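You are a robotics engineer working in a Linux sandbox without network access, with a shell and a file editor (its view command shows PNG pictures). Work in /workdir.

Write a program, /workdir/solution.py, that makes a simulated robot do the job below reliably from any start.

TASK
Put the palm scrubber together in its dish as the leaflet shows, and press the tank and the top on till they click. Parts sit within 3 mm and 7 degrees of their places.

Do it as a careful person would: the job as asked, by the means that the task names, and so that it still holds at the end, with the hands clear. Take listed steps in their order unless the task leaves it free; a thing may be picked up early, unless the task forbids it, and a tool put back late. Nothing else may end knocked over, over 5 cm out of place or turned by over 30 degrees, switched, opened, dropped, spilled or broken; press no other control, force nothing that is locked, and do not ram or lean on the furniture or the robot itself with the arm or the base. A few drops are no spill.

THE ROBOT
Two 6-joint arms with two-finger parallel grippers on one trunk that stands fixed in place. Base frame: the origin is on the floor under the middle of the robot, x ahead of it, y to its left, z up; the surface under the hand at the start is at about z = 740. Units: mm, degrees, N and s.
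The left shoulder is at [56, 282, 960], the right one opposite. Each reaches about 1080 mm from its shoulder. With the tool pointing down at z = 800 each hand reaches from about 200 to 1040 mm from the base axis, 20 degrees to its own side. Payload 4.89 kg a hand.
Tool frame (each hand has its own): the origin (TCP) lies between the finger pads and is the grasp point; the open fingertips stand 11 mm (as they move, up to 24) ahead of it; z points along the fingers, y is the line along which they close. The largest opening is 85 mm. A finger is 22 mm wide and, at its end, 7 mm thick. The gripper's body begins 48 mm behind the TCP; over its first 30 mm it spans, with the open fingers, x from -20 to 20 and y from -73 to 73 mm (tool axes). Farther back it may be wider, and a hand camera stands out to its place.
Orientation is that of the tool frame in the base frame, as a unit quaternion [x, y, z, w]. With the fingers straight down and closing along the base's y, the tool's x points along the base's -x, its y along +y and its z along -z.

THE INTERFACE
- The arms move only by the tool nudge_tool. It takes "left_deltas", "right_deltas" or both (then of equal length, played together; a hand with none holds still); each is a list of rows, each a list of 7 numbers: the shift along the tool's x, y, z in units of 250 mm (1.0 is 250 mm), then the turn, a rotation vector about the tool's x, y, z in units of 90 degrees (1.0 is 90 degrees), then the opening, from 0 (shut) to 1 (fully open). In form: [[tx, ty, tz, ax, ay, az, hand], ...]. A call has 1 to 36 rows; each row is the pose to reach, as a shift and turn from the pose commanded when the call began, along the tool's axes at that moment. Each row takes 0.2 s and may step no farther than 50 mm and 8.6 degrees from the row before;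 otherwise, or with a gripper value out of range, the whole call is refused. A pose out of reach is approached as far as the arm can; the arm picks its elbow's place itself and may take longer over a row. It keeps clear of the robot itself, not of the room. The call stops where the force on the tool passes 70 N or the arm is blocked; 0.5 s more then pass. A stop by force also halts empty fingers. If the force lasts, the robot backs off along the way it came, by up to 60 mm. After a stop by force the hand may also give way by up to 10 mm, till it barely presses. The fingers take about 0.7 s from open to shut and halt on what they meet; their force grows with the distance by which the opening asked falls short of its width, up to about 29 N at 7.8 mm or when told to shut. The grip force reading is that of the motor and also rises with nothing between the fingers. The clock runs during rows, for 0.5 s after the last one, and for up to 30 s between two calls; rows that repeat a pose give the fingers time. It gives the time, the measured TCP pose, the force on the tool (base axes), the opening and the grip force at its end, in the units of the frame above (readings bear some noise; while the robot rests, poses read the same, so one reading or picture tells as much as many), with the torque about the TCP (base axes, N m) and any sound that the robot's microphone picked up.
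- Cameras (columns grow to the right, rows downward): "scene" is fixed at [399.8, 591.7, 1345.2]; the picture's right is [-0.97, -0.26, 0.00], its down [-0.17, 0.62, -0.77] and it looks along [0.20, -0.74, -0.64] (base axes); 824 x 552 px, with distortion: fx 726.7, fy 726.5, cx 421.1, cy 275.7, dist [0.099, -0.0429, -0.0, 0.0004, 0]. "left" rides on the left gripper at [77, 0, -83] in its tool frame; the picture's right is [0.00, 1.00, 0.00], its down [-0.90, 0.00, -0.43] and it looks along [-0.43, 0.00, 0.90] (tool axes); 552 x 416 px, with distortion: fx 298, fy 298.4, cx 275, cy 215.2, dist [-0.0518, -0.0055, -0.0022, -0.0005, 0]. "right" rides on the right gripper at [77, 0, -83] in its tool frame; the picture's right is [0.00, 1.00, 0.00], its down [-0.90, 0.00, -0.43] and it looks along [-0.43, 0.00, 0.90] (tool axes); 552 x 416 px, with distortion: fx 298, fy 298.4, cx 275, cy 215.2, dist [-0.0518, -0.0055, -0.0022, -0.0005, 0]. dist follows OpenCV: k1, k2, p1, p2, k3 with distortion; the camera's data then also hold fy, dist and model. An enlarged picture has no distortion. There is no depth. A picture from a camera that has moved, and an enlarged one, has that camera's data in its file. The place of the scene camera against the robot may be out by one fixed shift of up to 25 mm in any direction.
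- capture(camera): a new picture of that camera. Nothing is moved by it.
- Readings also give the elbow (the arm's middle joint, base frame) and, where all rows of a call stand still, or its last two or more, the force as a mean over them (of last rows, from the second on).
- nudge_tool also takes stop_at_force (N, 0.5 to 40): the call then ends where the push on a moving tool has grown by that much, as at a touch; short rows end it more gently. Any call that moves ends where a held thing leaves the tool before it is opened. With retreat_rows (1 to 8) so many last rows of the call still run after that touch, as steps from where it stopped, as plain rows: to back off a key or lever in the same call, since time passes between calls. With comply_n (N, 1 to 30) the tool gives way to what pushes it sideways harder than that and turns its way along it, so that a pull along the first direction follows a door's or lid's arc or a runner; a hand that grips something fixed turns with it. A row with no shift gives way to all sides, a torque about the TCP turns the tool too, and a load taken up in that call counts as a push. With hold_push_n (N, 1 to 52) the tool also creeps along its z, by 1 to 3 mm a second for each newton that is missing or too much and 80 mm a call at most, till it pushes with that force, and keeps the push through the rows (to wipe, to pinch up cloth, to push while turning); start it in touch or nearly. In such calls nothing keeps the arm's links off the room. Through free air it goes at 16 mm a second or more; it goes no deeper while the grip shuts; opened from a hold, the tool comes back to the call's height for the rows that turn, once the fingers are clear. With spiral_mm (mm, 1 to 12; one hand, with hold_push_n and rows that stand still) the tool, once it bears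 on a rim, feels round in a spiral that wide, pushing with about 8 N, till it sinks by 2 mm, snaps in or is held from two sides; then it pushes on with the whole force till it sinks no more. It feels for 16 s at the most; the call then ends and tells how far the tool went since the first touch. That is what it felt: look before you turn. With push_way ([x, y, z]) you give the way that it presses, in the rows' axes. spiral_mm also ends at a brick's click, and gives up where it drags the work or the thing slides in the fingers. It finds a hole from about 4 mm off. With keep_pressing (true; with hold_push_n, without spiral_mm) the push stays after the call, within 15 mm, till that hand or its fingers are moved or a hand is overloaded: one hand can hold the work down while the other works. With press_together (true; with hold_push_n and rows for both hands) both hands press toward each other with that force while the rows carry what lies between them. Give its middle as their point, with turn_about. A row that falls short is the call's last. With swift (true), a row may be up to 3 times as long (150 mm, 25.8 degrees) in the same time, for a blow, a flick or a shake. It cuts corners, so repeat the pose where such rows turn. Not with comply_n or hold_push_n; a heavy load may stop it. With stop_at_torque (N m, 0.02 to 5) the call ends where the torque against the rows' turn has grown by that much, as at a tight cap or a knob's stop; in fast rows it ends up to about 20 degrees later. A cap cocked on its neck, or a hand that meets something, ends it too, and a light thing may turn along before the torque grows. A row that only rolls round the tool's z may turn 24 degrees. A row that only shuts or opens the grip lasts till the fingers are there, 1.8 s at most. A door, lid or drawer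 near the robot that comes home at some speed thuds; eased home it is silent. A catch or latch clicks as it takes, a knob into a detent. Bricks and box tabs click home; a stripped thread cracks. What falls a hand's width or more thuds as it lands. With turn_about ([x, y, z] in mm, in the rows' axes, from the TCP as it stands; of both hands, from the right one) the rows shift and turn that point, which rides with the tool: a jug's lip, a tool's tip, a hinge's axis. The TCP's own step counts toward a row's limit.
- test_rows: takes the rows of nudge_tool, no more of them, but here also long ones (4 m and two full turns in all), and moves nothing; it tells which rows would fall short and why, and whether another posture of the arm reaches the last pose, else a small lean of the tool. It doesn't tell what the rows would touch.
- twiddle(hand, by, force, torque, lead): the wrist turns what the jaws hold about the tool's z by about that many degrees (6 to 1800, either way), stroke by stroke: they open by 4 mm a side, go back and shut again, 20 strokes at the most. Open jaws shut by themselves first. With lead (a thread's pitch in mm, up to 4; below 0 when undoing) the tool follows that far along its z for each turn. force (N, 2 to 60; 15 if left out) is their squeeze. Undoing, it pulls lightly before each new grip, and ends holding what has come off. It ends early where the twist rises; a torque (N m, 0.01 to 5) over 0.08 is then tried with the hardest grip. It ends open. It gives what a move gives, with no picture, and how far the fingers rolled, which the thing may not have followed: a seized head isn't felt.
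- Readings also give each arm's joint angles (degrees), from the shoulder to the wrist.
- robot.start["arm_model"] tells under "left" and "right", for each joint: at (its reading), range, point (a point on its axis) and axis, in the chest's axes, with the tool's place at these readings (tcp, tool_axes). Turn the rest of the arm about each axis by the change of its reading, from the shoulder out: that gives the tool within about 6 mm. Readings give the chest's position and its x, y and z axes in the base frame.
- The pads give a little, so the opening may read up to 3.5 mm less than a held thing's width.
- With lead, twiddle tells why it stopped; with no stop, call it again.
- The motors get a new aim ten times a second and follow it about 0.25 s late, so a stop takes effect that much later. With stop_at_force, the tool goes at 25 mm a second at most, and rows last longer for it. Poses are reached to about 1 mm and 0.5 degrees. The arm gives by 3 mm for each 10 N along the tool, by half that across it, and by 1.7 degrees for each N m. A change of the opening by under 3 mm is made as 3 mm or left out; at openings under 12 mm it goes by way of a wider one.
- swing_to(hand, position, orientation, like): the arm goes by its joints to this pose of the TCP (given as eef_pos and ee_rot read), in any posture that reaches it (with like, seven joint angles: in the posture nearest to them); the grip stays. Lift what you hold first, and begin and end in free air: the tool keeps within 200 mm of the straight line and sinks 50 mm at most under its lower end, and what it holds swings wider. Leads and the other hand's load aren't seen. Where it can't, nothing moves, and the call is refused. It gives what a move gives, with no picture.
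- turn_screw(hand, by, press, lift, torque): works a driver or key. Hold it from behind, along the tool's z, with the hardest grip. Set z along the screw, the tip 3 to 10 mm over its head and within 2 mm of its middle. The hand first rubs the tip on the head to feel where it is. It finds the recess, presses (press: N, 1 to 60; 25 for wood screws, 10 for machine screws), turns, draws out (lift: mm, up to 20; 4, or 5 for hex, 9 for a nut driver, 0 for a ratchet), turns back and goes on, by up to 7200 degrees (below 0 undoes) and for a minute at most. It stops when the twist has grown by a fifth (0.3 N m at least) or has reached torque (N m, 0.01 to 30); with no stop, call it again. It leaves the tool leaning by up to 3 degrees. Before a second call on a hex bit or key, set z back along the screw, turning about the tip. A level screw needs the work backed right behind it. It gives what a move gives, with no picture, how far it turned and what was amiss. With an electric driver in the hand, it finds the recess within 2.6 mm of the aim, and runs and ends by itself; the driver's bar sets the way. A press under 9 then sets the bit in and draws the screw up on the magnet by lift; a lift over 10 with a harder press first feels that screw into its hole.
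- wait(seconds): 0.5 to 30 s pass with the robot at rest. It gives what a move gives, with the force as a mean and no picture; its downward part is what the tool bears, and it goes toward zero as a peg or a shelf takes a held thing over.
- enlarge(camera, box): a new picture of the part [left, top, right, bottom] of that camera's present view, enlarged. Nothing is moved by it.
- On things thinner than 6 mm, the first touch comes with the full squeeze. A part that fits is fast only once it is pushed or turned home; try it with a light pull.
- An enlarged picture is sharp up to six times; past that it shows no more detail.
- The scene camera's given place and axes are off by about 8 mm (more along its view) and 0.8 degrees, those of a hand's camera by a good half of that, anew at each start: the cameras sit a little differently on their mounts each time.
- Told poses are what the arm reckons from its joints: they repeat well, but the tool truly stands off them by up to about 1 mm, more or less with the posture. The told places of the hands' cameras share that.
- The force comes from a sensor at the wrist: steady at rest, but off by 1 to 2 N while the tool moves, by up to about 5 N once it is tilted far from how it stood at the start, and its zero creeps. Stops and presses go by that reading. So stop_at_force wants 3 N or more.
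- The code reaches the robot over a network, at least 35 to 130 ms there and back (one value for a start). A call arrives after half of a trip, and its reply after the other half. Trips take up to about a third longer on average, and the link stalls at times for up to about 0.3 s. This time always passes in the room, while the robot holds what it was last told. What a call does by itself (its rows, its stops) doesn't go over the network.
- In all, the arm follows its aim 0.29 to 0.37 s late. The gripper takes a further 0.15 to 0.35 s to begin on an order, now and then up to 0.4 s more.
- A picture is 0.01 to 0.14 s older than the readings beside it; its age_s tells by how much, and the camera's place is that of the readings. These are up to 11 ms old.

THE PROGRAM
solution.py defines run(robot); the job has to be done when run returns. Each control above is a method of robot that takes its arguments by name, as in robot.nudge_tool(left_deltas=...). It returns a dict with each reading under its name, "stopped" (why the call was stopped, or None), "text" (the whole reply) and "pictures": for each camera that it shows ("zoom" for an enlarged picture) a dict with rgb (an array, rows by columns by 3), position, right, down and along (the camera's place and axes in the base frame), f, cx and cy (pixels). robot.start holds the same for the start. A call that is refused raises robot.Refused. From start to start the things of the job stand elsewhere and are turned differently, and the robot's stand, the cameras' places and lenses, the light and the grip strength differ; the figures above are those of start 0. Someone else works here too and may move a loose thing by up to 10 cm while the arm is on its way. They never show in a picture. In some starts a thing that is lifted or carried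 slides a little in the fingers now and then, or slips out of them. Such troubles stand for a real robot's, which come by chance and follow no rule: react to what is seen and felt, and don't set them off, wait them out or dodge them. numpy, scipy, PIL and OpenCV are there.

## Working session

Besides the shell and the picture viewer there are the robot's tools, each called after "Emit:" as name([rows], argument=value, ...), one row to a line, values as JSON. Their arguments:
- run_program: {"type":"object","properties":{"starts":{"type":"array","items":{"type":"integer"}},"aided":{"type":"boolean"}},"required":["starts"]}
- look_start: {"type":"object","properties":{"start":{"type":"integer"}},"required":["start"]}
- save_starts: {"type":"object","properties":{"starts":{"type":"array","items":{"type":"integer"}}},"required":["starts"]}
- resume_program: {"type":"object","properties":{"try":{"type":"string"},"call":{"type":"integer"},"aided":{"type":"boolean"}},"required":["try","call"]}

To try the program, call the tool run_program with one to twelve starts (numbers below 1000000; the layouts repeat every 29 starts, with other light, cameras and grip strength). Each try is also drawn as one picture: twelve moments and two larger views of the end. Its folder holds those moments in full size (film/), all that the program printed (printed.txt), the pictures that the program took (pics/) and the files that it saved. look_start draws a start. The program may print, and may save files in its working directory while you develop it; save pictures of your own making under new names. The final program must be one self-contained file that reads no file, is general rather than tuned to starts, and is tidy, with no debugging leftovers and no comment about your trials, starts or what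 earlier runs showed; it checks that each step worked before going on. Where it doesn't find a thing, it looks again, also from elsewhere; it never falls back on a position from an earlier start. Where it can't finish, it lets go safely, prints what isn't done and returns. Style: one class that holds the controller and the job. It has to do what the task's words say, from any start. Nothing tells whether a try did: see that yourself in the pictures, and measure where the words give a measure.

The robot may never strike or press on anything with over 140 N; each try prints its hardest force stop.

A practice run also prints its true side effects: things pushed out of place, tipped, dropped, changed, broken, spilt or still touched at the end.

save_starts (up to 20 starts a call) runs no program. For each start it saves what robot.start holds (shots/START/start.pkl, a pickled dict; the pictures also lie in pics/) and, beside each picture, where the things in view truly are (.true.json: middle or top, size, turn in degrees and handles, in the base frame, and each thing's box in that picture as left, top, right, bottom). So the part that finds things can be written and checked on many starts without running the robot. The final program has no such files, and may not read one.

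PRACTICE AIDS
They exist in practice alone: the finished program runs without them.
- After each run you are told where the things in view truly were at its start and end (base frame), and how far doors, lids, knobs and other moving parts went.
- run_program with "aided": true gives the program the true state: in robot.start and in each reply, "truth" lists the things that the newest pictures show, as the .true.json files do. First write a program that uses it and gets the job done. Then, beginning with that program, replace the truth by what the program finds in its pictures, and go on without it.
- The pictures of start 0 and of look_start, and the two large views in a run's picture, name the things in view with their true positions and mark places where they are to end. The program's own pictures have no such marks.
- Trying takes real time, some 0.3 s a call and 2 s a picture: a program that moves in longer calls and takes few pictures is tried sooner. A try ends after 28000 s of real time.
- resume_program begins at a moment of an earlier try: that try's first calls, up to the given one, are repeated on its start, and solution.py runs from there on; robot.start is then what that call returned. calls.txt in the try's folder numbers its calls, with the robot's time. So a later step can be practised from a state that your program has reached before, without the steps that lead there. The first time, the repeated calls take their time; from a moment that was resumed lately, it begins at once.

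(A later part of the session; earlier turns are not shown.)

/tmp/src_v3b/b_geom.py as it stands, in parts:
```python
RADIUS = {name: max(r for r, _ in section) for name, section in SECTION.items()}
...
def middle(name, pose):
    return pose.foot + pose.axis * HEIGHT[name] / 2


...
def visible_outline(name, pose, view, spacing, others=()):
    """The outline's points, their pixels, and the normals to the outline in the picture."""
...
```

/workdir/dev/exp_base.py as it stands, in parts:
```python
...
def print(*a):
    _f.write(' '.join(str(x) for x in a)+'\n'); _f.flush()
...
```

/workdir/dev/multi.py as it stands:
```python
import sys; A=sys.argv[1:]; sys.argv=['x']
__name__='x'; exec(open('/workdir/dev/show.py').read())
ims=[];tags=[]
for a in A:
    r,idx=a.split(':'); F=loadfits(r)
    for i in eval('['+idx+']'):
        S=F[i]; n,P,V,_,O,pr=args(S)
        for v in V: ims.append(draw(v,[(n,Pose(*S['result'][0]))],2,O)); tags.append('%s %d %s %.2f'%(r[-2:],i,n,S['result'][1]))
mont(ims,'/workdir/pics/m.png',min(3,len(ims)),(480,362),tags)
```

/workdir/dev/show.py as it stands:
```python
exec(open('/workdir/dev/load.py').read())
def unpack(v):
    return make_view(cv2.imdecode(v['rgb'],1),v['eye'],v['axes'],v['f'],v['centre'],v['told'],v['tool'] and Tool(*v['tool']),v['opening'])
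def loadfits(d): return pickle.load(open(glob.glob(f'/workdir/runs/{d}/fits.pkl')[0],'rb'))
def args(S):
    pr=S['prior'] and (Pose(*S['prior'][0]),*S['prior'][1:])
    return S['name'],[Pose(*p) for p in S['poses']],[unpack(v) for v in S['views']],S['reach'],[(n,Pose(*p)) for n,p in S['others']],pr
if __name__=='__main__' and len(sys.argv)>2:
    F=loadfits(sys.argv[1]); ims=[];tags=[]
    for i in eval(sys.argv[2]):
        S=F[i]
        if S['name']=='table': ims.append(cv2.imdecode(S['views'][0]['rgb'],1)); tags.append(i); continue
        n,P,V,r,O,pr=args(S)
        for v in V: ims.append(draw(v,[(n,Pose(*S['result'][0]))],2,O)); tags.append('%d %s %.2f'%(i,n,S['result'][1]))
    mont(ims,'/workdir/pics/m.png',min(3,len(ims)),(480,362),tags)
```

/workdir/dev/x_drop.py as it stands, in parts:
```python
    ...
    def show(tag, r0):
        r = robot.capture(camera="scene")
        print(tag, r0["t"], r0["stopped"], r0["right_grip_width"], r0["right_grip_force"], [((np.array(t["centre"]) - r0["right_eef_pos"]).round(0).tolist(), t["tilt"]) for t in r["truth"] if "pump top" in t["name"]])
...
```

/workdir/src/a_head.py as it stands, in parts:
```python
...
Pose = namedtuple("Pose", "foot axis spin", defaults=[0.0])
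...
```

Emit:
run_program(starts=[100,101,106,111,114,115], aided=true)

```text
start 100: the program ran to its end; ended at 404 s after 205 calls; force stops 0; side effects: none; picture: runs/031_start100/film.png
truly, at the start (base frame, mm): scrubber dish middle [541.0, -33.0, 764.0], turned -110.0 degrees; bristle head middle [698.0, -21.0, 769.0], turned 112.0 degrees; soap valve middle [575.0, 115.0, 764.0], turned 148.0 degrees; tank seal middle [498.0, 139.0, 756.0], turned 136.0 degrees; pump spring middle [656.0, -185.0, 763.0], turned 30.0 degrees; soap tank middle [653.0, -122.0, 779.0], turned 109.0 degrees; pump top middle [557.0, -190.0, 768.0], turned -88.0 degrees; tray divider middle [575.0, -267.0, 766.0], turned 0.0 degrees; cloth tray middle [605.0, -430.0, 760.0], turned -90.0 degrees; striped glass cloth middle [497.0, 305.0, 750.0], its own corners [[601.0, 406.0, 745.0], [440.0, 432.0, 741.0], [404.0, 191.0, 741.0], [592.0, 192.0, 743.0]], 55% lying open; small grey board middle [586.0, -29.0, 747.0], turned -88.0 degrees; checked tea towel middle [707.0, 302.0, 754.0], its own corners [[754.0, 338.0, 748.0], [651.0, 414.0, 726.0], [604.0, 185.0, 748.0], [817.0, 208.0, 741.0]], 37% lying open; shortbread box middle [605.0, -660.0, 756.0], turned 3.0 degrees
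truly, at the end (base frame, mm): scrubber dish middle [541.0, -33.0, 764.0], turned -110.0 degrees; bristle head middle [729.0, 199.0, 768.0], turned -85.0 degrees; soap valve middle [575.0, 115.0, 764.0], turned 148.0 degrees; tank seal middle [498.0, 139.0, 756.0], turned 136.0 degrees; pump spring middle [656.0, -185.0, 763.0], turned 30.0 degrees; soap tank middle [653.0, -122.0, 779.0], turned 109.0 degrees; pump top middle [557.0, -190.0, 768.0], turned -88.0 degrees; lemon curd jar middle [485.0, -660.0, 766.0], turned -90.0 degrees; cloth tray middle [605.0, -430.0, 760.0], turned -90.0 degrees; striped glass cloth middle [497.0, 305.0, 750.0], its own corners [[601.0, 406.0, 745.0], [440.0, 432.0, 741.0], [404.0, 191.0, 741.0], [592.0, 192.0, 743.0]], 55% lying open; shortbread box middle [605.0, -660.0, 756.0], turned 3.0 degrees; plum jam jar middle [475.0, -755.0, 766.0], turned -90.0 degrees; tray divider middle [575.0, -267.0, 766.0], turned 0.0 degrees; fudge box middle [590.0, -750.0, 755.0], turned -4.0 degrees; checked tea towel middle [707.0, 301.0, 754.0], its own corners [[754.0, 338.0, 748.0], [651.0, 414.0, 726.0], [604.0, 185.0, 748.0], [817.0, 204.0, 741.0]], 37% lying open
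Not done (head: it is not to be seen). Still to be mounted: head, valve, seal, tank, spring, top

start 101: the program ran to its end; ended at 443 s after 278 calls; force stops 0; side effects: none; picture: runs/031_start101/film.png
truly, at the start (base frame, mm): scrubber dish middle [731.0, 77.0, 764.0], turned -153.0 degrees; bristle head middle [752.0, 199.0, 773.0], turned 25.0 degrees; soap valve middle [618.0, 68.0, 764.0], turned 25.0 degrees; tank seal middle [599.0, 142.0, 756.0], turned -72.0 degrees; pump spring middle [638.0, -92.0, 763.0], turned 147.0 degrees; soap tank middle [730.0, -35.0, 779.0], turned -90.0 degrees; pump top middle [716.0, -115.0, 768.0], turned -167.0 degrees; cloth tray middle [705.0, -330.0, 760.0], turned -90.0 degrees; tray divider middle [675.0, -167.0, 766.0], turned 0.0 degrees; shortbread box middle [705.0, -560.0, 756.0], turned 3.0 degrees; lemon curd jar middle [585.0, -560.0, 766.0], turned -90.0 degrees; striped glass cloth middle [598.0, 405.0, 750.0], its own corners [[701.0, 506.0, 745.0], [540.0, 532.0, 741.0], [504.0, 291.0, 741.0], [692.0, 291.0, 743.0]], 55% lying open; small grey board middle [695.0, 70.0, 747.0], turned -90.0 degrees; checked tea towel middle [807.0, 401.0, 754.0], its own corners [[854.0, 437.0, 748.0], [751.0, 514.0, 726.0], [705.0, 285.0, 748.0], [917.0, 307.0, 741.0]], 37% lying open; fudge box middle [690.0, -650.0, 755.0], turned -4.0 degrees; plum jam jar middle [575.0, -655.0, 766.0], turned -90.0 degrees
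truly, at the end (base frame, mm): scrubber dish middle [731.0, 77.0, 764.0], turned -153.0 degrees; bristle head middle [731.0, 77.0, 779.0], turned 26.0 degrees; soap valve middle [731.0, 76.0, 797.0], turned 17.0 degrees; tank seal middle [745.0, 93.0, 795.0], turned -59.0 degrees; pump spring middle [638.0, -92.0, 763.0], turned 147.0 degrees; soap tank middle [730.0, -35.0, 779.0], turned -90.0 degrees; pump top middle [716.0, -115.0, 768.0], turned -167.0 degrees; lemon curd jar middle [585.0, -560.0, 766.0], turned -90.0 degrees; striped glass cloth middle [598.0, 405.0, 750.0], its own corners [[701.0, 506.0, 745.0], [540.0, 532.0, 741.0], [504.0, 291.0, 741.0], [692.0, 291.0, 743.0]], 55% lying open; plum jam jar middle [575.0, -655.0, 766.0], turned -90.0 degrees; shortbread box middle [705.0, -560.0, 756.0], turned 3.0 degrees; fudge box middle [690.0, -650.0, 755.0], turned -4.0 degrees; cloth tray middle [705.0, -330.0, 760.0], turned -90.0 degrees; brown carton left bottom flap middle [600.0, -805.0, 748.0], turned to 0.0 degrees (shut 90.0, open 0.0); brown carton front bottom flap middle [596.0, -830.0, 742.0], turned to 0.0 degrees (shut 90.0, open 0.0)
truly, parts that move: brown carton left bottom flap turns from 90 (shut) to 0 (open) degrees: 0 at the start, 0 to 0 on the way, 0 at the end; brown carton front bottom flap turns from 90 (shut) to 0 (open) degrees: 0 at the start, 0 to 0 on the way, 0 at the end
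Not done (seal: the fingers cannot get at it). Still to be mounted: seal, tank, spring, top

start 106: the program ran to its end; ended at 419 s after 286 calls; force stops 0; side effects: none; picture: runs/031_start106/film.png
truly, at the start (base frame, mm): scrubber dish middle [593.0, -91.0, 764.0], turned -88.0 degrees; bristle head middle [705.0, 51.0, 768.0], turned 49.0 degrees; soap valve middle [688.0, -221.0, 764.0], turned 25.0 degrees; tank seal middle [509.0, 9.0, 756.0], turned 5.0 degrees; pump spring middle [571.0, 68.0, 763.0], turned -52.0 degrees; soap tank middle [597.0, -239.0, 779.0], turned 9.0 degrees; pump top middle [518.0, -240.0, 768.0], turned -142.0 degrees; cloth tray middle [605.0, -480.0, 760.0], turned -90.0 degrees; tray divider middle [575.0, -317.0, 766.0], turned 0.0 degrees; small grey board middle [593.0, -91.0, 747.0], turned -88.0 degrees; striped glass cloth middle [498.0, 255.0, 750.0], its own corners [[601.0, 356.0, 745.0], [440.0, 382.0, 741.0], [404.0, 141.0, 741.0], [592.0, 141.0, 743.0]], 55% lying open; checked tea towel middle [707.0, 251.0, 754.0], its own corners [[754.0, 287.0, 748.0], [651.0, 364.0, 726.0], [605.0, 135.0, 748.0], [817.0, 157.0, 741.0]], 37% lying open; scrubber leaflet middle [847.0, -84.0, 874.0], turned -88.0 degrees; shortbread box middle [605.0, -710.0, 756.0], turned 3.0 degrees; lemon curd jar middle [485.0, -710.0, 766.0], turned -90.0 degrees
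truly, at the end (base frame, mm): scrubber dish middle [593.0, -91.0, 764.0], turned -88.0 degrees; bristle head middle [594.0, -90.0, 779.0], turned 32.0 degrees; soap valve middle [593.0, -90.0, 797.0], turned 72.0 degrees; tank seal middle [594.0, -91.0, 789.0], turned -15.0 degrees; pump spring middle [593.0, -90.0, 845.0], turned -45.0 degrees; soap tank middle [594.0, -90.0, 819.0], turned 26.0 degrees; pump top middle [594.0, -90.0, 850.0], turned -131.0 degrees; cloth tray middle [605.0, -480.0, 760.0], turned -90.0 degrees; lemon curd jar middle [485.0, -710.0, 766.0], turned -90.0 degrees; tray divider middle [575.0, -317.0, 766.0], turned 0.0 degrees; striped glass cloth middle [498.0, 255.0, 750.0], its own corners [[601.0, 356.0, 745.0], [440.0, 382.0, 741.0], [404.0, 141.0, 741.0], [592.0, 141.0, 743.0]], 55% lying open; shortbread box middle [605.0, -710.0, 756.0], turned 3.0 degrees; plum jam jar middle [475.0, -805.0, 766.0], turned -90.0 degrees; fudge box middle [590.0, -800.0, 755.0], turned -4.0 degrees; checked tea towel middle [707.0, 251.0, 754.0], its own corners [[754.0, 287.0, 748.0], [651.0, 364.0, 726.0], [605.0, 135.0, 748.0], [817.0, 157.0, 741.0]], 37% lying open
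The scrubber is put together; the tank and the top have clicked.

start 111: the program ran to its end; ended at 820 s after 642 calls; force stops 0; side effects: pb button on the floor; picture: runs/031_start111/film.png
truly, at the start (base frame, mm): scrubber dish middle [691.0, -110.0, 764.0], turned 25.0 degrees; bristle head middle [794.0, 61.0, 773.0], turned -130.0 degrees; soap valve middle [809.0, -107.0, 764.0], turned -30.0 degrees; tank seal middle [700.0, 90.0, 756.0], turned -147.0 degrees; pump spring middle [779.0, -256.0, 763.0], turned 45.0 degrees; soap tank middle [845.0, -42.0, 779.0], turned 119.0 degrees; pump top middle [641.0, -212.0, 764.0], turned 148.0 degrees; striped glass cloth middle [647.0, 255.0, 750.0], its own corners [[751.0, 356.0, 745.0], [590.0, 382.0, 741.0], [554.0, 141.0, 741.0], [742.0, 142.0, 743.0]], 55% lying open; tray divider middle [725.0, -317.0, 766.0], turned 0.0 degrees; small grey board middle [761.0, -79.0, 747.0], turned -95.0 degrees; checked tea towel middle [857.0, 252.0, 754.0], its own corners [[904.0, 288.0, 748.0], [801.0, 364.0, 726.0], [754.0, 135.0, 748.0], [967.0, 158.0, 741.0]], 37% lying open; cloth tray middle [755.0, -480.0, 760.0], turned -90.0 degrees
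truly, at the end (base frame, mm): scrubber dish middle [692.0, -110.0, 764.0], turned 25.0 degrees; bristle head middle [694.0, -110.0, 779.0], turned -146.0 degrees; soap valve middle [694.0, -110.0, 797.0], turned 70.0 degrees; tank seal middle [694.0, -110.0, 789.0], turned -161.0 degrees; pump spring middle [693.0, -110.0, 845.0], turned 29.0 degrees; soap tank middle [693.0, -110.0, 819.0], turned 116.0 degrees; pump top middle [1033.0, -932.0, 15.0], turned 95.0 degrees; tray divider middle [725.0, -317.0, 766.0], turned 0.0 degrees; small grey board middle [761.0, -79.0, 747.0], turned -95.0 degrees; scrubber leaflet middle [1028.0, -86.0, 874.0], turned -89.0 degrees; cloth tray middle [755.0, -480.0, 760.0], turned -90.0 degrees; striped glass cloth middle [647.0, 255.0, 750.0], its own corners [[751.0, 356.0, 745.0], [590.0, 382.0, 741.0], [554.0, 141.0, 741.0], [742.0, 142.0, 743.0]], 55% lying open
:
  File "solution.py", line 1470, in run
    try: _JOB.append(ScrubberJob(_Robot(robot))); _JOB[0].run()
                                                  ~~~~~~~~~~~^^
  File "solution.py", line 1399, in run
    self.mount(name)
    ~~~~~~~~~~^^^^^^
  File "solution.py", line 1386, in mount
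    trace("SETBACK", name, setback)
    ~~~~~^^^^^^^^^^^^^^^^^^^^^^^^^^
  File "solution.py", line 1429, in trace
    if len(_now) > 2 + _MOST: _out.write("ABORT %s\n" % (a,)); raise KeyError("abort")
                                                               ^^^^^^^^^^^^^^^^^^^^^^^
KeyError: 'abort'

start 114: the program ran to its end; ended at 523 s after 327 calls; force stops 0; side effects: none; picture: runs/031_start114/film.png
truly, at the start (base frame, mm): scrubber dish middle [619.0, -37.0, 764.0], turned 13.0 degrees; bristle head middle [657.0, 131.0, 773.0], turned -21.0 degrees; soap valve middle [763.0, 151.0, 764.0], turned 176.0 degrees; tank seal middle [721.0, -52.0, 756.0], turned 28.0 degrees; pump spring middle [671.0, -133.0, 763.0], turned 14.0 degrees; soap tank middle [774.0, -196.0, 779.0], turned -81.0 degrees; pump top middle [638.0, -204.0, 768.0], turned -59.0 degrees; striped glass cloth middle [598.0, 305.0, 750.0], its own corners [[701.0, 406.0, 745.0], [540.0, 432.0, 741.0], [504.0, 191.0, 741.0], [692.0, 191.0, 743.0]], 55% lying open; cloth tray middle [705.0, -430.0, 760.0], turned -90.0 degrees; tray divider middle [675.0, -267.0, 766.0], turned 0.0 degrees; small grey board middle [706.0, -31.0, 747.0], turned -92.0 degrees; checked tea towel middle [807.0, 301.0, 754.0], its own corners [[854.0, 337.0, 748.0], [751.0, 414.0, 726.0], [705.0, 185.0, 748.0], [917.0, 207.0, 741.0]], 37% lying open; lemon curd jar middle [585.0, -660.0, 766.0], turned -90.0 degrees; shortbread box middle [705.0, -660.0, 756.0], turned 3.0 degrees
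truly, at the end (base frame, mm): scrubber dish middle [640.0, -38.0, 764.0], turned 13.0 degrees; bristle head middle [641.0, -37.0, 779.0], turned -37.0 degrees; soap valve middle [641.0, -37.0, 797.0], turned -173.0 degrees; tank seal middle [641.0, -37.0, 789.0], turned 30.0 degrees; pump spring middle [669.0, -87.0, 763.0], turned 12.0 degrees; soap tank middle [641.0, -37.0, 819.0], turned 42.0 degrees; pump top middle [638.0, -204.0, 768.0], turned -59.0 degrees; lemon curd jar middle [585.0, -660.0, 766.0], turned -90.0 degrees; striped glass cloth middle [598.0, 305.0, 750.0], its own corners [[701.0, 406.0, 745.0], [540.0, 432.0, 741.0], [504.0, 191.0, 741.0], [692.0, 191.0, 743.0]], 55% lying open; plum jam jar middle [575.0, -755.0, 766.0], turned -90.0 degrees; cloth tray middle [705.0, -430.0, 760.0], turned -90.0 degrees; shortbread box middle [705.0, -660.0, 756.0], turned 3.0 degrees; tray divider middle [675.0, -267.0, 766.0], turned 0.0 degrees; fudge box middle [690.0, -750.0, 755.0], turned -4.0 degrees
Not done (spring: it has moved). Still to be mounted: spring, top

start 115: the program ran to its end; ended at 319 s after 215 calls; force stops 0; side effects: none; picture: runs/031_start115/film.png
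truly, at the start (base frame, mm): scrubber dish middle [513.0, 124.0, 764.0], turned 24.0 degrees; bristle head middle [634.0, 156.0, 773.0], turned 63.0 degrees; soap valve middle [687.0, 279.0, 764.0], turned 129.0 degrees; tank seal middle [594.0, 245.0, 756.0], turned -164.0 degrees; pump spring middle [630.0, -42.0, 763.0], turned -140.0 degrees; soap tank middle [667.0, 31.0, 779.0], turned -115.0 degrees; pump top middle [508.0, -71.0, 765.0], turned -138.0 degrees; striped glass cloth middle [498.0, 455.0, 750.0], its own corners [[601.0, 556.0, 745.0], [440.0, 582.0, 741.0], [404.0, 341.0, 741.0], [592.0, 341.0, 743.0]], 55% lying open; tray divider middle [575.0, -117.0, 766.0], turned 0.0 degrees; checked tea towel middle [707.0, 451.0, 754.0], its own corners [[754.0, 487.0, 748.0], [651.0, 564.0, 726.0], [605.0, 335.0, 748.0], [817.0, 357.0, 741.0]], 37% lying open; cloth tray middle [605.0, -280.0, 760.0], turned -90.0 degrees; small grey board middle [595.0, 120.0, 747.0], turned -90.0 degrees
truly, at the end (base frame, mm): scrubber dish middle [531.0, 124.0, 764.0], turned 23.0 degrees; bristle head middle [532.0, 124.0, 779.0], turned 64.0 degrees; soap valve middle [531.0, 124.0, 797.0], turned 64.0 degrees; tank seal middle [551.0, 167.0, 771.0], turned 73.0 degrees; pump spring middle [630.0, -42.0, 763.0], turned -140.0 degrees; soap tank middle [667.0, 31.0, 779.0], turned -115.0 degrees; pump top middle [508.0, -71.0, 765.0], turned -138.0 degrees; lemon curd jar middle [485.0, -510.0, 766.0], turned -90.0 degrees; plum jam jar middle [475.0, -605.0, 766.0], turned -90.0 degrees; striped glass cloth middle [498.0, 455.0, 750.0], its own corners [[601.0, 556.0, 745.0], [440.0, 582.0, 741.0], [404.0, 341.0, 741.0], [592.0, 341.0, 743.0]], 55%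 lying open; shortbread box middle [605.0, -510.0, 756.0], turned 3.0 degrees; fudge box middle [590.0, -600.0, 755.0], turned -4.0 degrees; brown carton left bottom flap middle [500.0, -755.0, 748.0], turned to 0.0 degrees (shut 90.0, open 0.0); cloth tray middle [605.0, -280.0, 760.0], turned -90.0 degrees; checked tea towel middle [707.0, 451.0, 754.0], its own corners [[754.0, 487.0, 748.0], [651.0, 564.0, 726.0], [605.0, 335.0, 748.0], [817.0, 357.0, 741.0]], 37% lying open; brown carton front bottom flap middle [496.0, -780.0, 742.0], turned to 0.0 degrees (shut 90.0, open 0.0)
truly, parts that move: brown carton left bottom flap turns from 90 (shut) to 0 (open) degrees: 0 at the start, 0 to 0 on the way, 0 at the end; brown carton front bottom flap turns from 90 (shut) to 0 (open) degrees: 0 at the start, 0 to 0 on the way, 0 at the end
Not done (seal: the fingers cannot get at it). Still to be mounted: seal, tank, spring, top
```

```bash
cd /workdir; cat > ev <<'EOF'
#!/bin/bash
# events of a run
grep -E "${2:-INJECT|SETB|state|grasp|press|left the}" /workdir/runs/$1/out.txt | sed -E 's/ +/ /g; s/\(\[.*\] 0.00\) //; s/ set\(\)//; s/ c[0-9]+ / /' | cut -c1-${3:-130}
EOF
chmod +x ev; for s in 100 101 114 115; do echo == $s; ./ev 031_start$s | uniq -f2 | tail -22; done
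```

```text
== 100
 80 s53 state head 157.11 -10.10 20.05
 80 s53 grasp head mount right 67.50 roll 3.64 [-0.34 -0.01 -0.94] (23.17 43.72)
 89 s55 INJECTED DROP head 3 6 [706.1, -20.4, 864.0]
 89 s55 SETBACK head it slipped out of the fingers
 165 s136 SETBACK head it is not to be seen
== 101
 200 s157 grasp head mount left 67.50 roll 16.73 [-0.15 0.14 -0.98] (37.04 14.02)
 226 s166 state head 0.50 -0.32 0.32
 231 s167 state valve 112.98 -33.26 0.00
 231 s167 grasp valve mount left 26.00 roll -5.65 [ 0. 0. -1.] (11.51 29.15)
 238 s169 INJECTED DROP valve 0 5 [618.1, 68.0, 853.2]
 238 s169 SETBACK valve it slipped out of the fingers
 246 s170 state valve 113.23 -33.26 0.00
 246 s170 grasp valve mount left 26.00 roll -5.62 [ 0. 0. -1.] (11.51 28.68)
 268 s180 state valve 0.49 0.20 0.00
 273 s181 state seal 147.68 -33.60 30.08
 273 s181 grasp seal mount left 18.50 roll -2.47 [ 0.1 0.11 -0.99] (3.33 92.86)
 284 s183 INJECTED DROP seal 5 8 [777.6, 96.5, 864.2]
 284 s183 SETBACK seal it slipped out of the fingers
 350 s237 state seal 6.63 -16.90 39.33
 350 s237 SETBACK seal the fingers cannot get at it
 356 s240 state seal 6.67 -16.95 39.65
 356 s240 SETBACK seal the fingers cannot get at it
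 422 s294 SETBACK seal it is not to be seen
 429 s297 state seal 5.58 -9.74 2.16
 429 s297 SETBACK seal the fingers cannot get at it
 436 s300 state seal 5.66 -16.07 29.97
 436 s300 SETBACK seal the fingers cannot get at it
== 114
 295 s119 grasp tank lay left 63.50 roll -4.93 [ 0.68 -0.18 -0.71] (18.27 27.56)
 329 s125 state tank 133.87 -41.85 91.19
 329 s125 grasp tank stand left 63.50 roll 88.46 [ 0.35 0.56 -0.75] (13.39 20.65)
 369 s131 state tank 158.18 -40.25 0.02
 369 s131 grasp tank mount left 63.50 roll -1.05 [ 0. 0. -1.] (23.21 52.10)
 398 s140 state tank 0.83 -0.43 0.35 {'tank'}
 412 s141 state spring 99.66 -81.72 0.00 {'tank'}
 412 s141 grasp spring mount right 34.00 roll -1.18 [ 0. 0. -1.] (9.01 12.35)
 428 s143 INJECTED DROP spring 1 5 [668.9, -30.0, 916.5]
 428 s143 SETBACK spring it slipped out of the fingers
 458 s154 state spring 57.88 -81.72 0.00 {'tank'}
 458 s154 grasp spring mount right 34.00 roll 77.53 [ 0. 0. -1.] (9.01 4.86)
 468 s155 SETBACK spring it has moved
 475 s156 state spring 57.43 -81.72 0.00 {'tank'}
 475 s156 grasp spring mount right 34.00 roll 77.57 [ 0. 0. -1.] (9.01 4.43)
 484 s157 SETBACK spring it has moved
 492 s158 state spring 57.36 -81.72 0.00 {'tank'}
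 492 s158 grasp spring mount right 34.00 roll 77.58 [ 0. 0. -1.] (9.01 4.33)
 501 s159 SETBACK spring it has moved
 508 s160 state spring 57.26 -81.72 0.00 {'tank'}
 508 s160 grasp spring mount right 34.00 roll 77.58 [ 0. 0. -1.] (9.01 4.28)
 518 s161 SETBACK spring it has moved
== 115
 136 s65 state head 0.60 -0.45 0.64
 141 s66 state valve 219.60 -33.48 0.00
 141 s66 grasp valve mount left 26.00 roll -0.68 [ 0. 0. -1.] (11.51 26.86)
 151 s68 INJECTED DROP valve 6 9 [555.8, 118.1, 871.6]
 151 s68 SETBACK valve it slipped out of the fingers
 180 s85 state valve 67.47 -33.48 0.00
 180 s85 grasp valve mount left 26.00 roll -43.22 [ 0. 0. -1.] (11.51 12.91)
 202 s95 state valve 0.31 0.23 0.00
 207 s96 state seal 135.87 -34.10 0.00
 207 s96 grasp seal mount left 18.50 roll -1.70 [-0.42 0. -0.91] (1.08 37.17)
 217 s98 INJECTED DROP seal 3 6 [582.6, 131.9, 864.7]
 217 s98 SETBACK seal it slipped out of the fingers
 279 s152 state seal 3.58 -14.52 20.27
 287 s152 press seal -1.52 [0.2 0.7 0.2]
 292 s155 state seal 5.93 -16.56 30.87
 292 s155 SETBACK seal the fingers cannot get at it
 299 s158 state seal 5.82 -16.25 30.01
 299 s158 SETBACK seal the fingers cannot get at it
 305 s161 state seal 5.75 -16.40 29.71
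 305 s161 SETBACK seal the fingers cannot get at it
 313 s164 state seal 5.85 -16.38 30.42
 313 s164 SETBACK seal the fingers cannot get at it
```

```bash
cd /workdir && ./ev 031_start111 | uniq -f2
```

```text
 106 s58 state head 200.22 -6.50 0.00
 106 s58 grasp head mount left 67.50 roll -1.67 [ 0. 0. -1.] (22.55 31.32)
 142 s67 state head 0.80 -0.19 0.23
 147 s68 state valve 118.01 -33.57 0.00
 147 s68 grasp valve mount right 26.00 roll -1.83 [ 0. 0. -1.] (11.51 17.09)
 155 s70 INJECTED DROP valve 2 5 [810.1, -107.6, 854.5]
 155 s70 SETBACK valve it slipped out of the fingers
 163 s72 state valve 125.92 -38.22 90.00
 163 s72 grasp valve lay right 26.00 roll 65.23 [ 0. 0. -1.] (1.47 23.13)
 202 s79 state valve 112.38 -38.22 90.00
 202 s79 grasp valve stand right 26.00 roll -166.96 [ 0.64 -0. -0.77] (1.37 4.32)
 240 s85 state valve 111.05 -33.57 0.00
 240 s85 grasp valve mount right 26.00 roll -2.01 [ 0. 0. -1.] (11.51 24.77)
 262 s95 state valve 0.57 0.30 0.00
 268 s96 state seal 199.99 -33.82 0.00
 268 s96 grasp seal mount right 18.50 roll -2.46 [ 0.37 0.21 -0.91] (1.08 44.19)
 276 s98 INJECTED DROP seal 3 5 [709.4, 70.0, 846.8]
 276 s98 SETBACK seal it slipped out of the fingers
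 285 s99 state seal 189.82 -33.82 0.00
 285 s99 grasp seal mount right 18.50 roll -0.24 [ 0.37 0.21 -0.91] (1.08 19.39)
 308 s108 state seal 0.95 -0.18 0.87
 313 s109 state tank 168.23 -40.45 0.00
 313 s109 grasp tank mount right 63.50 roll 1.88 [ 0. 0. -1.] (23.21 73.05)
 322 s111 INJECTED DROP tank 4 6 [735.7, -98.7, 884.8]
 322 s111 SETBACK tank it slipped out of the fingers
 352 s126 state tank 70.67 -40.45 0.00
 352 s126 grasp tank mount right 63.50 roll 0.55 [ 0. 0. -1.] (23.21 20.21)
 378 s135 state tank 1.07 -0.26 0.20 {'tank'}
 385 s136 state spring 170.50 -82.18 0.00 {'tank'}
 385 s136 grasp spring mount right 34.00 roll -27.60 [ 0. 0. -1.] (9.01 13.92)
 398 s138 INJECTED DROP spring 0 7 [780.1, -256.9, 889.9]
 398 s138 SETBACK spring it slipped out of the fingers
 406 s139 state spring 170.76 -82.18 0.00 {'tank'}
 406 s139 grasp spring mount right 34.00 roll -27.64 [ 0. 0. -1.] (9.01 13.56)
 433 s149 state spring 0.58 0.20 0.00 {'tank'}
 444 s150 state top 113.77 -87.43 21.99 {'tank'}
 444 s150 grasp top mount right 59.50 roll -6.29 [ 0.37 -0.03 -0.93] (7.40 33.49)
 457 s152 INJECTED DROP top 4 9 [636.5, -212.8, 901.0]
 457 s152 SETBACK top it slipped out of the fingers
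 492 s162 SETBACK top it is not to be seen
 567 s188 state top 2.36 -54.24 25.13 {'tank'}
 567 s188 grasp top mount right 59.50 roll -67.84 [ 0.12 0.41 -0.91] (31.47 0.70)
 584 s190 SETBACK top the fingers did not close on it
 591 s193 state top 2.11 -53.21 25.21 {'tank'}
 591 s193 grasp top mount right 59.50 roll -87.56 [ 0.01 0.6 -0.8 ] (33.59 1.71)
 602 s194 SETBACK top it has moved
 611 s197 state top 2.14 -52.92 23.75 {'tank'}
 620 s197 press top -1.77 [-0.3 -0.3 0.2]
 655 s208 state top 2.24 -26.04 21.87 {'tank'}
 664 s208 press top -0.66 [ 0. -0.8 0. ]
 672 s211 state top 3.94 -23.78 3.44 {'tank'}
 672 s211 grasp top mount right 59.50 roll 13.91 [-0.03 0.05 -1. ] (64.27 3.69)
 684 s213 SETBACK top the fingers did not close on it
 717 s224 SETBACK top it is not to be seen
ABORT ('SETBACK', 'top', Setback('it is not to be seen'))
 trace("SETBACK", name, setback)
```

```bash
cd /workdir && python3 dev/multi.py 031_start101:237 031_start115:155 031_start114:155 031_start111:188 031_start111:211; grep -E ' table ' runs/031_start100/out.txt | head -4 | cut -c1-60;  grep -E ' table ' runs/031_start101/out.txt | cut -c1-30 | tr '\n' ' '; grep -E ' table ' runs/031_start115/out.txt | cut -c1-30 | tr '\n' ' '; grep -E 'inspect (seal|top)' runs/031_start1{01,15,11}/out.txt | sed -E 's/.*start//; s/ +/ /g' | cut -c1-140
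```

```text
    8 c9 s0 table ([583.5 -27.3 753. ] 441.50 -251.30 192.70
   13 c16 s1 table ([583.5 -26.5 753. ] 399.50 -250.50 193.5
   54 c39 s30 table ([586.  -27.9 753. ] 394.00 -249.90 190.
  102 c67 s57 table ([586.  -27.8 753. ] 394.00 -249.80 190.
    8 c9 s0 table ([690.9  66.    18 c17 s1 table ([692.2  72    58 c39 s28 table ([693.9  6    95 c62 s53 table ([693.8  6   141 c91 s80 table ([693.8  6   297 c199 s185 table ([693.8    367 c241 s244 table ([693.8      8 c9 s0 table ([587.4 128.    18 c17 s1 table ([601.2 123    57 c40 s29 table ([594.8 12   164 c116 s70 table ([594.8 1   228 c166 s100 table ([594.8  101/out.txt: 273 c178 s181 inspect seal 0.99 ERR [-1.1 -0.3 0.5] tilt 30.1/30 at [599.0, 142.0, 756.0]
101/out.txt: 293 c192 s184 inspect seal 0.62 ERR [-146.2 22.5 -51.8] tilt 76.1/46 at [745.0, 93.0, 795.0]
101/out.txt: 350 c224 s237 inspect seal 0.73 ERR [-20.8 -19.5 -21.8] tilt 39.3/46 at [745.0, 93.0, 795.0]
101/out.txt: 356 c229 s240 inspect seal 0.67 ERR [-20.7 -19.2 -22.1] tilt 39.7/46 at [745.0, 93.0, 795.0]
101/out.txt: 363 c234 s243 inspect seal 0.62 ERR [-16.5 -17.9 -26.9] tilt 23.7/46 at [745.0, 93.0, 795.0]
101/out.txt: 422 c266 s294 inspect seal 0.58 ERR [ -1.7 -17.3 -24.1] tilt 58.3/46 at [745.0, 93.0, 795.0]
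101/out.txt: 429 c271 s297 inspect seal 0.70 ERR [-20.3 -17. -14.8] tilt 2.2/46 at [745.0, 93.0, 795.0]
101/out.txt: 436 c276 s300 inspect seal 0.72 ERR [-15.2 -22.3 -20.7] tilt 30.0/46 at [745.0, 93.0, 795.0]
115/out.txt: 207 c145 s96 inspect seal 1.00 ERR [0. 0.4 0. ] tilt 0.0/0 at [594.0, 245.0, 756.0]
115/out.txt: 225 c159 s99 inspect seal 0.03 ERR [ 43.1 77.9 -13.4] tilt 3.7/38 at [551.0, 167.0, 771.0]
115/out.txt: 279 c191 s152 inspect seal 0.79 ERR [-22.4 -44.5 4.4] tilt 20.3/38 at [551.0, 167.0, 771.0]
115/out.txt: 292 c198 s155 inspect seal 0.73 ERR [-19.4 -47.8 2.1] tilt 30.9/38 at [551.0, 167.0, 771.0]
115/out.txt: 299 c203 s158 inspect seal 0.76 ERR [-19.7 -47.7 2.5] tilt 30.0/38 at [551.0, 167.0, 771.0]
115/out.txt: 305 c208 s161 inspect seal 0.73 ERR [-19.9 -47.8 2.3] tilt 29.7/38 at [551.0, 167.0, 771.0]
115/out.txt: 313 c213 s164 inspect seal 0.77 ERR [-19.7 -47.8 2.4] tilt 30.4/38 at [551.0, 167.0, 771.0]
111/out.txt: 268 c169 s96 inspect seal 1.00 ERR [ 1.2 -0.9 0. ] tilt 0.0/0 at [700.0, 90.0, 756.0]
111/out.txt: 285 c182 s99 inspect seal 1.00 ERR [ 0.5 -0.3 0. ] tilt 0.0/0 at [705.0, 79.0, 756.0]
111/out.txt: 308 c201 s108 inspect seal 0.93 ERR [ 0.8 -0.4 0.6] tilt 0.9/0 at [692.0, -111.0, 789.0]
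111/out.txt: 444 c291 s150 inspect top 0.97 ERR [ 1.2 -0.5 -0.5] tilt 22.0/22 at [640.0, -212.0, 764.0]
111/out.txt: 466 c305 s153 inspect top 0.34 ERR [-397.6 728. 752.5] tilt 108.0/180 at [1033.0, -932.0, 15.0]
111/out.txt: 492 c337 s162 inspect top 0.57 ERR [-342.1 821.7 818.8] tilt 34.4/180 at [1033.0, -932.0, 15.0]
111/out.txt: 499 c342 s165 inspect top 0.54 ERR [-337.5 820.4 815.4] tilt 17.2/180 at [1033.0, -932.0, 15.0]
111/out.txt: 525 c374 s173 inspect top 0.55 ERR [-341.9 821.5 818.1] tilt 35.3/180 at [1033.0, -932.0, 15.0]
111/out.txt: 532 c379 s176 inspect top 0.51 ERR [-341.4 820.7 817.6] tilt 32.8/180 at [1033.0, -932.0, 15.0]
111/out.txt: 559 c411 s185 inspect top 0.57 ERR [-337.8 821.3 815.3] tilt 14.2/180 at [1033.0, -932.0, 15.0]
111/out.txt: 567 c416 s188 inspect top 0.66 ERR [-340.1 819.3 781.3] tilt 25.1/180 at [1033.0, -932.0, 15.0]
111/out.txt: 591 c429 s193 inspect top 0.66 ERR [-339.4 819.3 781.8] tilt 25.2/180 at [1033.0, -932.0, 15.0]
111/out.txt: 611 c438 s197 inspect top 0.67 ERR [-339.5 819.2 782.7] tilt 23.7/180 at [1033.0, -932.0, 15.0]
111/out.txt: 627 c446 s200 inspect top 0.61 ERR [-338.8 819.6 782.3] tilt 23.4/180 at [1033.0, -932.0, 15.0]
111/out.txt: 655 c478 s208 inspect top 0.67 ERR [-339.4 823.5 809.4] tilt 21.9/180 at [1033.0, -932.0, 15.0]
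111/out.txt: 672 c486 s211 inspect top 0.72 ERR [-335.8 821.5 811.6] tilt 3.4/180 at [1033.0, -932.0, 15.0]
111/out.txt: 691 c499 s216 inspect top 0.56 ERR [-336.5 821.1 815.3] tilt 15.9/180 at [1033.0, -932.0, 15.0]
111/out.txt: 717 c531 s224 inspect top 0.62 ERR [-336.4 821.5 812.8] tilt 3.8/180 at [1033.0, -932.0, 15.0]
111/out.txt: 725 c536 s227 inspect top 0.54 ERR [-340.6 821.6 818.6] tilt 32.1/180 at [1033.0, -932.0, 15.0]
111/out.txt: 751 c568 s235 inspect top 0.53 ERR [-340.7 821.2 818.8] tilt 33.3/180 at [1033.0, -932.0, 15.0]
111/out.txt: 759 c573 s238 inspect top 0.57 ERR [-336.6 821.8 815.2] tilt 14.3/180 at [1033.0, -932.0, 15.0]
111/out.txt: 786 c605 s246 inspect top 0.57 ERR [-337. 820.3 816.9] tilt 21.0/180 at [1033.0, -932.0, 15.0]
111/out.txt: 793 c610 s249 inspect top 0.65 ERR [-336. 821.4 811.9] tilt 0.9/180 at [1033.0, -932.0, 15.0]
111/out.txt: 819 c642 s257 inspect top 0.54 ERR [-335.8 821.5 813. ] tilt 22.2/180 at [1033.0, -932.0, 15.0]
```

View /workdir/pics/m.png

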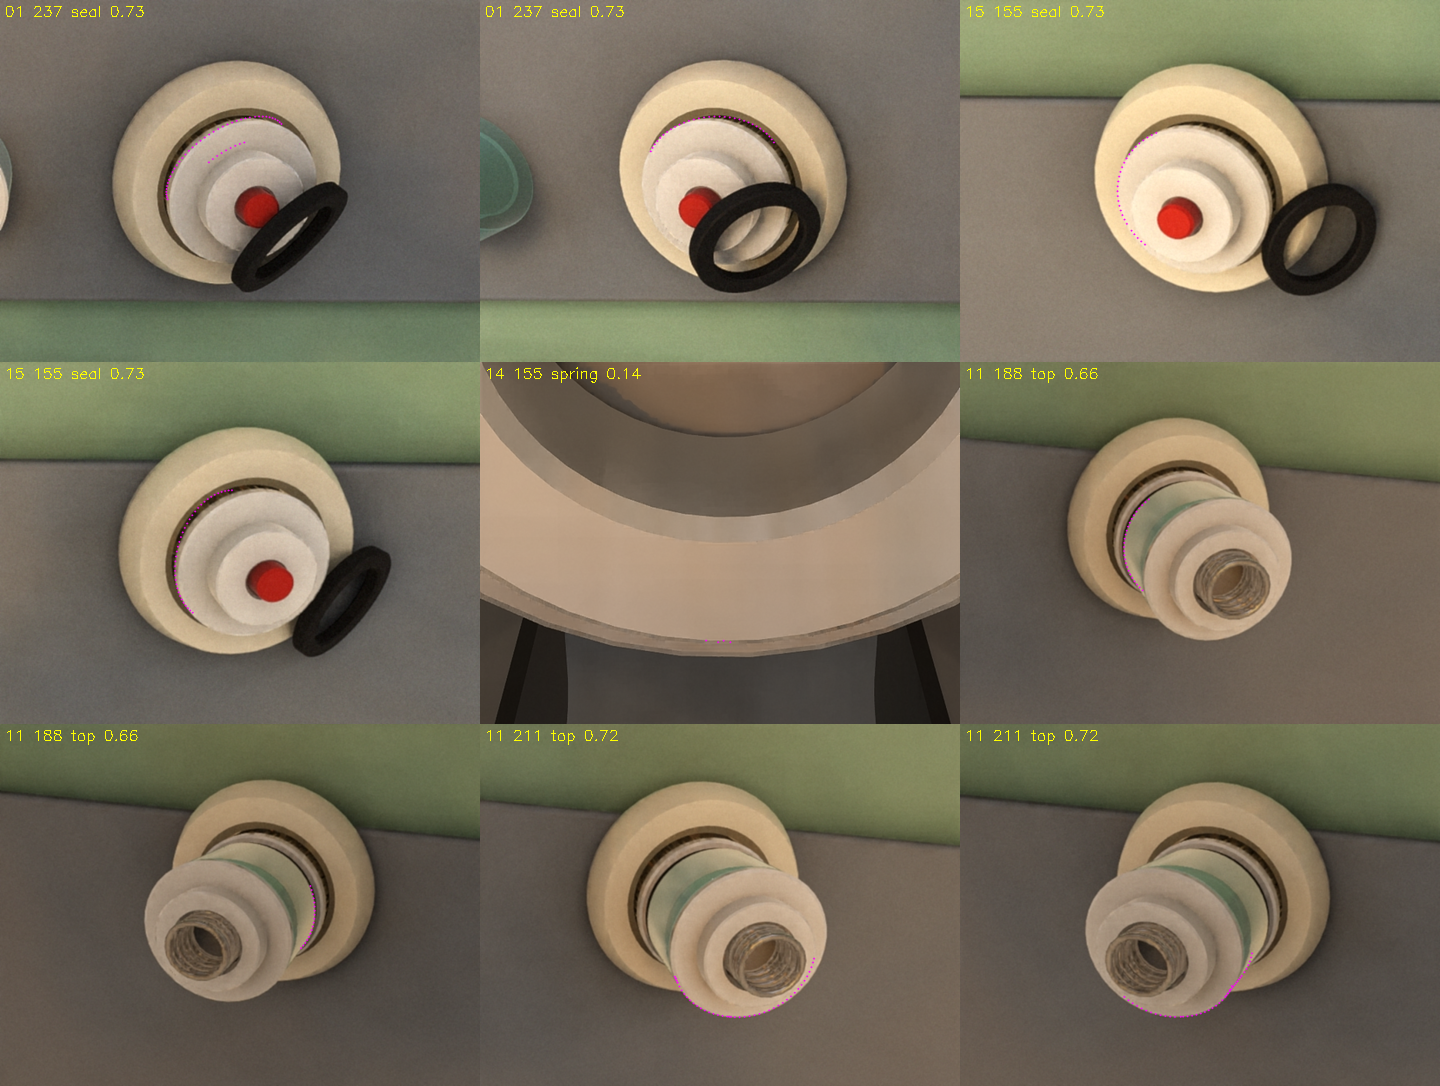

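```bash
cd /workdir && cat dev/redo.py; cat dev/multi.py
```

```text
__name__='x'; exec(open('/workdir/dev/show.py').read())
F=loadfits(sys.argv[1])
for i in eval(sys.argv[2]):
    S=F[i]
    if S['name']=='table': continue
    a=args(S); n=a[0]; p,s=search(*a) if a[3] else fit(n,a[1][0],a[2],a[4],a[5]); o=Pose(*S['result'][0])
    print(i,n,'was %.2f'%S['result'][1],middle(n,o),round(angle(o.axis,UP),1),'now %.2f'%s,middle(n,p),round(angle(p.axis,UP),1))
import sys; A=sys.argv[1:]; sys.argv=['x']
__name__='x'; exec(open('/workdir/dev/show.py').read())
ims=[];tags=[]
for a in A:
    r,idx=a.split(':'); F=loadfits(r)
    for i in eval('['+idx+']'):
        S=F[i]; n,P,V,_,O,pr=args(S)
        for v in V: ims.append(draw(v,[(n,Pose(*S['result'][0]))],2,O)); tags.append('%s %d %s %.2f'%(r[-2:],i,n,S['result'][1]))
mont(ims,'/workdir/pics/m.png',min(3,len(ims)),(480,362),tags)
```

```bash
cd /workdir && cat dev/show.py | head -40; cat > dev/t16.py <<'EOF'
import sys,glob; A=sys.argv[1:]; sys.argv=['x']
__name__='x'; exec(open('/workdir/dev/show.py').read())
from collections import defaultdict
D=defaultdict(list)
for r in sorted(sum((glob.glob('/workdir/runs/'+a) for a in A),[])):
    F=loadfits(r.split('/')[-1])
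    for i,S in enumerate(F):
        if S['name']=='table' or S['result'][1]<0.5: continue
        n=S['name']; p=Pose(*S['result'][0]); t=[t for k,t in S['T'].items() if k.endswith(n)]
        if not t: continue
        good=np.linalg.norm(middle(n,p)-t[0]['centre'])<6
        n,P,V,_,O,pr=args(S)
        c=min(len(visible_outline(n,p,v,RADIUS[n]/22,O)[0]) for v in V)
        if good or len(V)==2: D[n,good].append((c,round(S['result'][1],2)))
for k in sorted(D): print(k,len(D[k]),[(a,float(b)) for a,b in sorted(D[k])[:12]])
EOF
python3 dev/t16.py '031*' '023_start4*'
```

```text
exec(open('/workdir/dev/load.py').read())
def unpack(v):
    return make_view(cv2.imdecode(v['rgb'],1),v['eye'],v['axes'],v['f'],v['centre'],v['told'],v['tool'] and Tool(*v['tool']),v['opening'])
def loadfits(d): return pickle.load(open(glob.glob(f'/workdir/runs/{d}/fits.pkl')[0],'rb'))
def args(S):
    pr=S['prior'] and (Pose(*S['prior'][0]),*S['prior'][1:])
    return S['name'],[Pose(*p) for p in S['poses']],[unpack(v) for v in S['views']],S['reach'],[(n,Pose(*p)) for n,p in S['others']],pr
if __name__=='__main__' and len(sys.argv)>2:
    F=loadfits(sys.argv[1]); ims=[];tags=[]
    for i in eval(sys.argv[2]):
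        S=F[i]
        if S['name']=='table': ims.append(cv2.imdecode(S['views'][0]['rgb'],1)); tags.append(i); continue
        n,P,V,r,O,pr=args(S)
        for v in V: ims.append(draw(v,[(n,Pose(*S['result'][0]))],2,O)); tags.append('%d %s %.2f'%(i,n,S['result'][1]))
    mont(ims,'/workdir/pics/m.png',min(3,len(ims)),(480,362),tags)
('dish', np.True_) 330 [(267, 0.92), (270, 0.65), (270, 0.84), (270, 0.86), (271, 0.87), (272, 0.84), (273, 0.84), (273, 0.85), (274, 0.87), (274, 0.87), (274, 0.89), (275, 0.81)]
('head', np.True_) 122 [(177, 0.88), (179, 0.87), (180, 0.73), (185, 0.91), (187, 0.8), (187, 0.93), (187, 0.93), (189, 0.89), (189, 0.89), (189, 0.92), (189, 0.92), (191, 0.76)]
('seal', np.False_) 12 [(20, 0.62), (35, 0.79), (45, 0.72), (45, 0.73), (45, 0.73), (46, 0.77), (47, 0.76), (48, 0.67), (49, 0.73), (50, 0.58), (56, 0.7), (190, 0.62)]
('seal', np.True_) 91 [(88, 0.75), (103, 0.98), (103, 0.99), (105, 0.98), (105, 0.99), (107, 0.98), (109, 0.84), (145, 0.98), (152, 0.99), (153, 0.99), (153, 1.0), (154, 1.0)]
('spring', np.True_) 99 [(378, 0.75), (379, 0.78), (389, 0.7), (394, 0.76), (396, 0.73), (399, 0.88), (406, 0.77), (406, 0.81), (407, 0.73), (408, 0.8), (419, 0.9), (420, 0.7)]
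('tank', np.True_) 128 [(234, 0.88), (234, 0.89), (234, 0.89), (241, 0.92), (242, 0.87), (244, 0.81), (298, 0.81), (300, 0.96), (304, 0.93), (305, 0.92), (306, 0.69), (306, 0.73)]
('top', np.False_) 19 [(25, 0.61), (28, 0.66), (32, 0.66), (34, 0.67), (54, 0.67), (70, 0.72), (80, 0.65), (82, 0.62), (98, 0.54), (124, 0.55), (126, 0.57), (141, 0.57)]
('top', np.True_) 98 [(166, 0.55), (171, 0.92), (178, 0.9), (187, 0.88), (188, 0.88), (189, 0.52), (189, 0.86), (190, 0.91), (190, 0.92), (192, 0.87), (192, 0.87), (193, 0.62)]
('valve', np.True_) 136 [(100, 0.99), (100, 1.0), (100, 1.0), (104, 0.97), (104, 0.97), (104, 0.97), (116, 0.94), (116, 1.0), (116, 1.0), (116, 1.0), (117, 1.0), (126, 0.96)]
```

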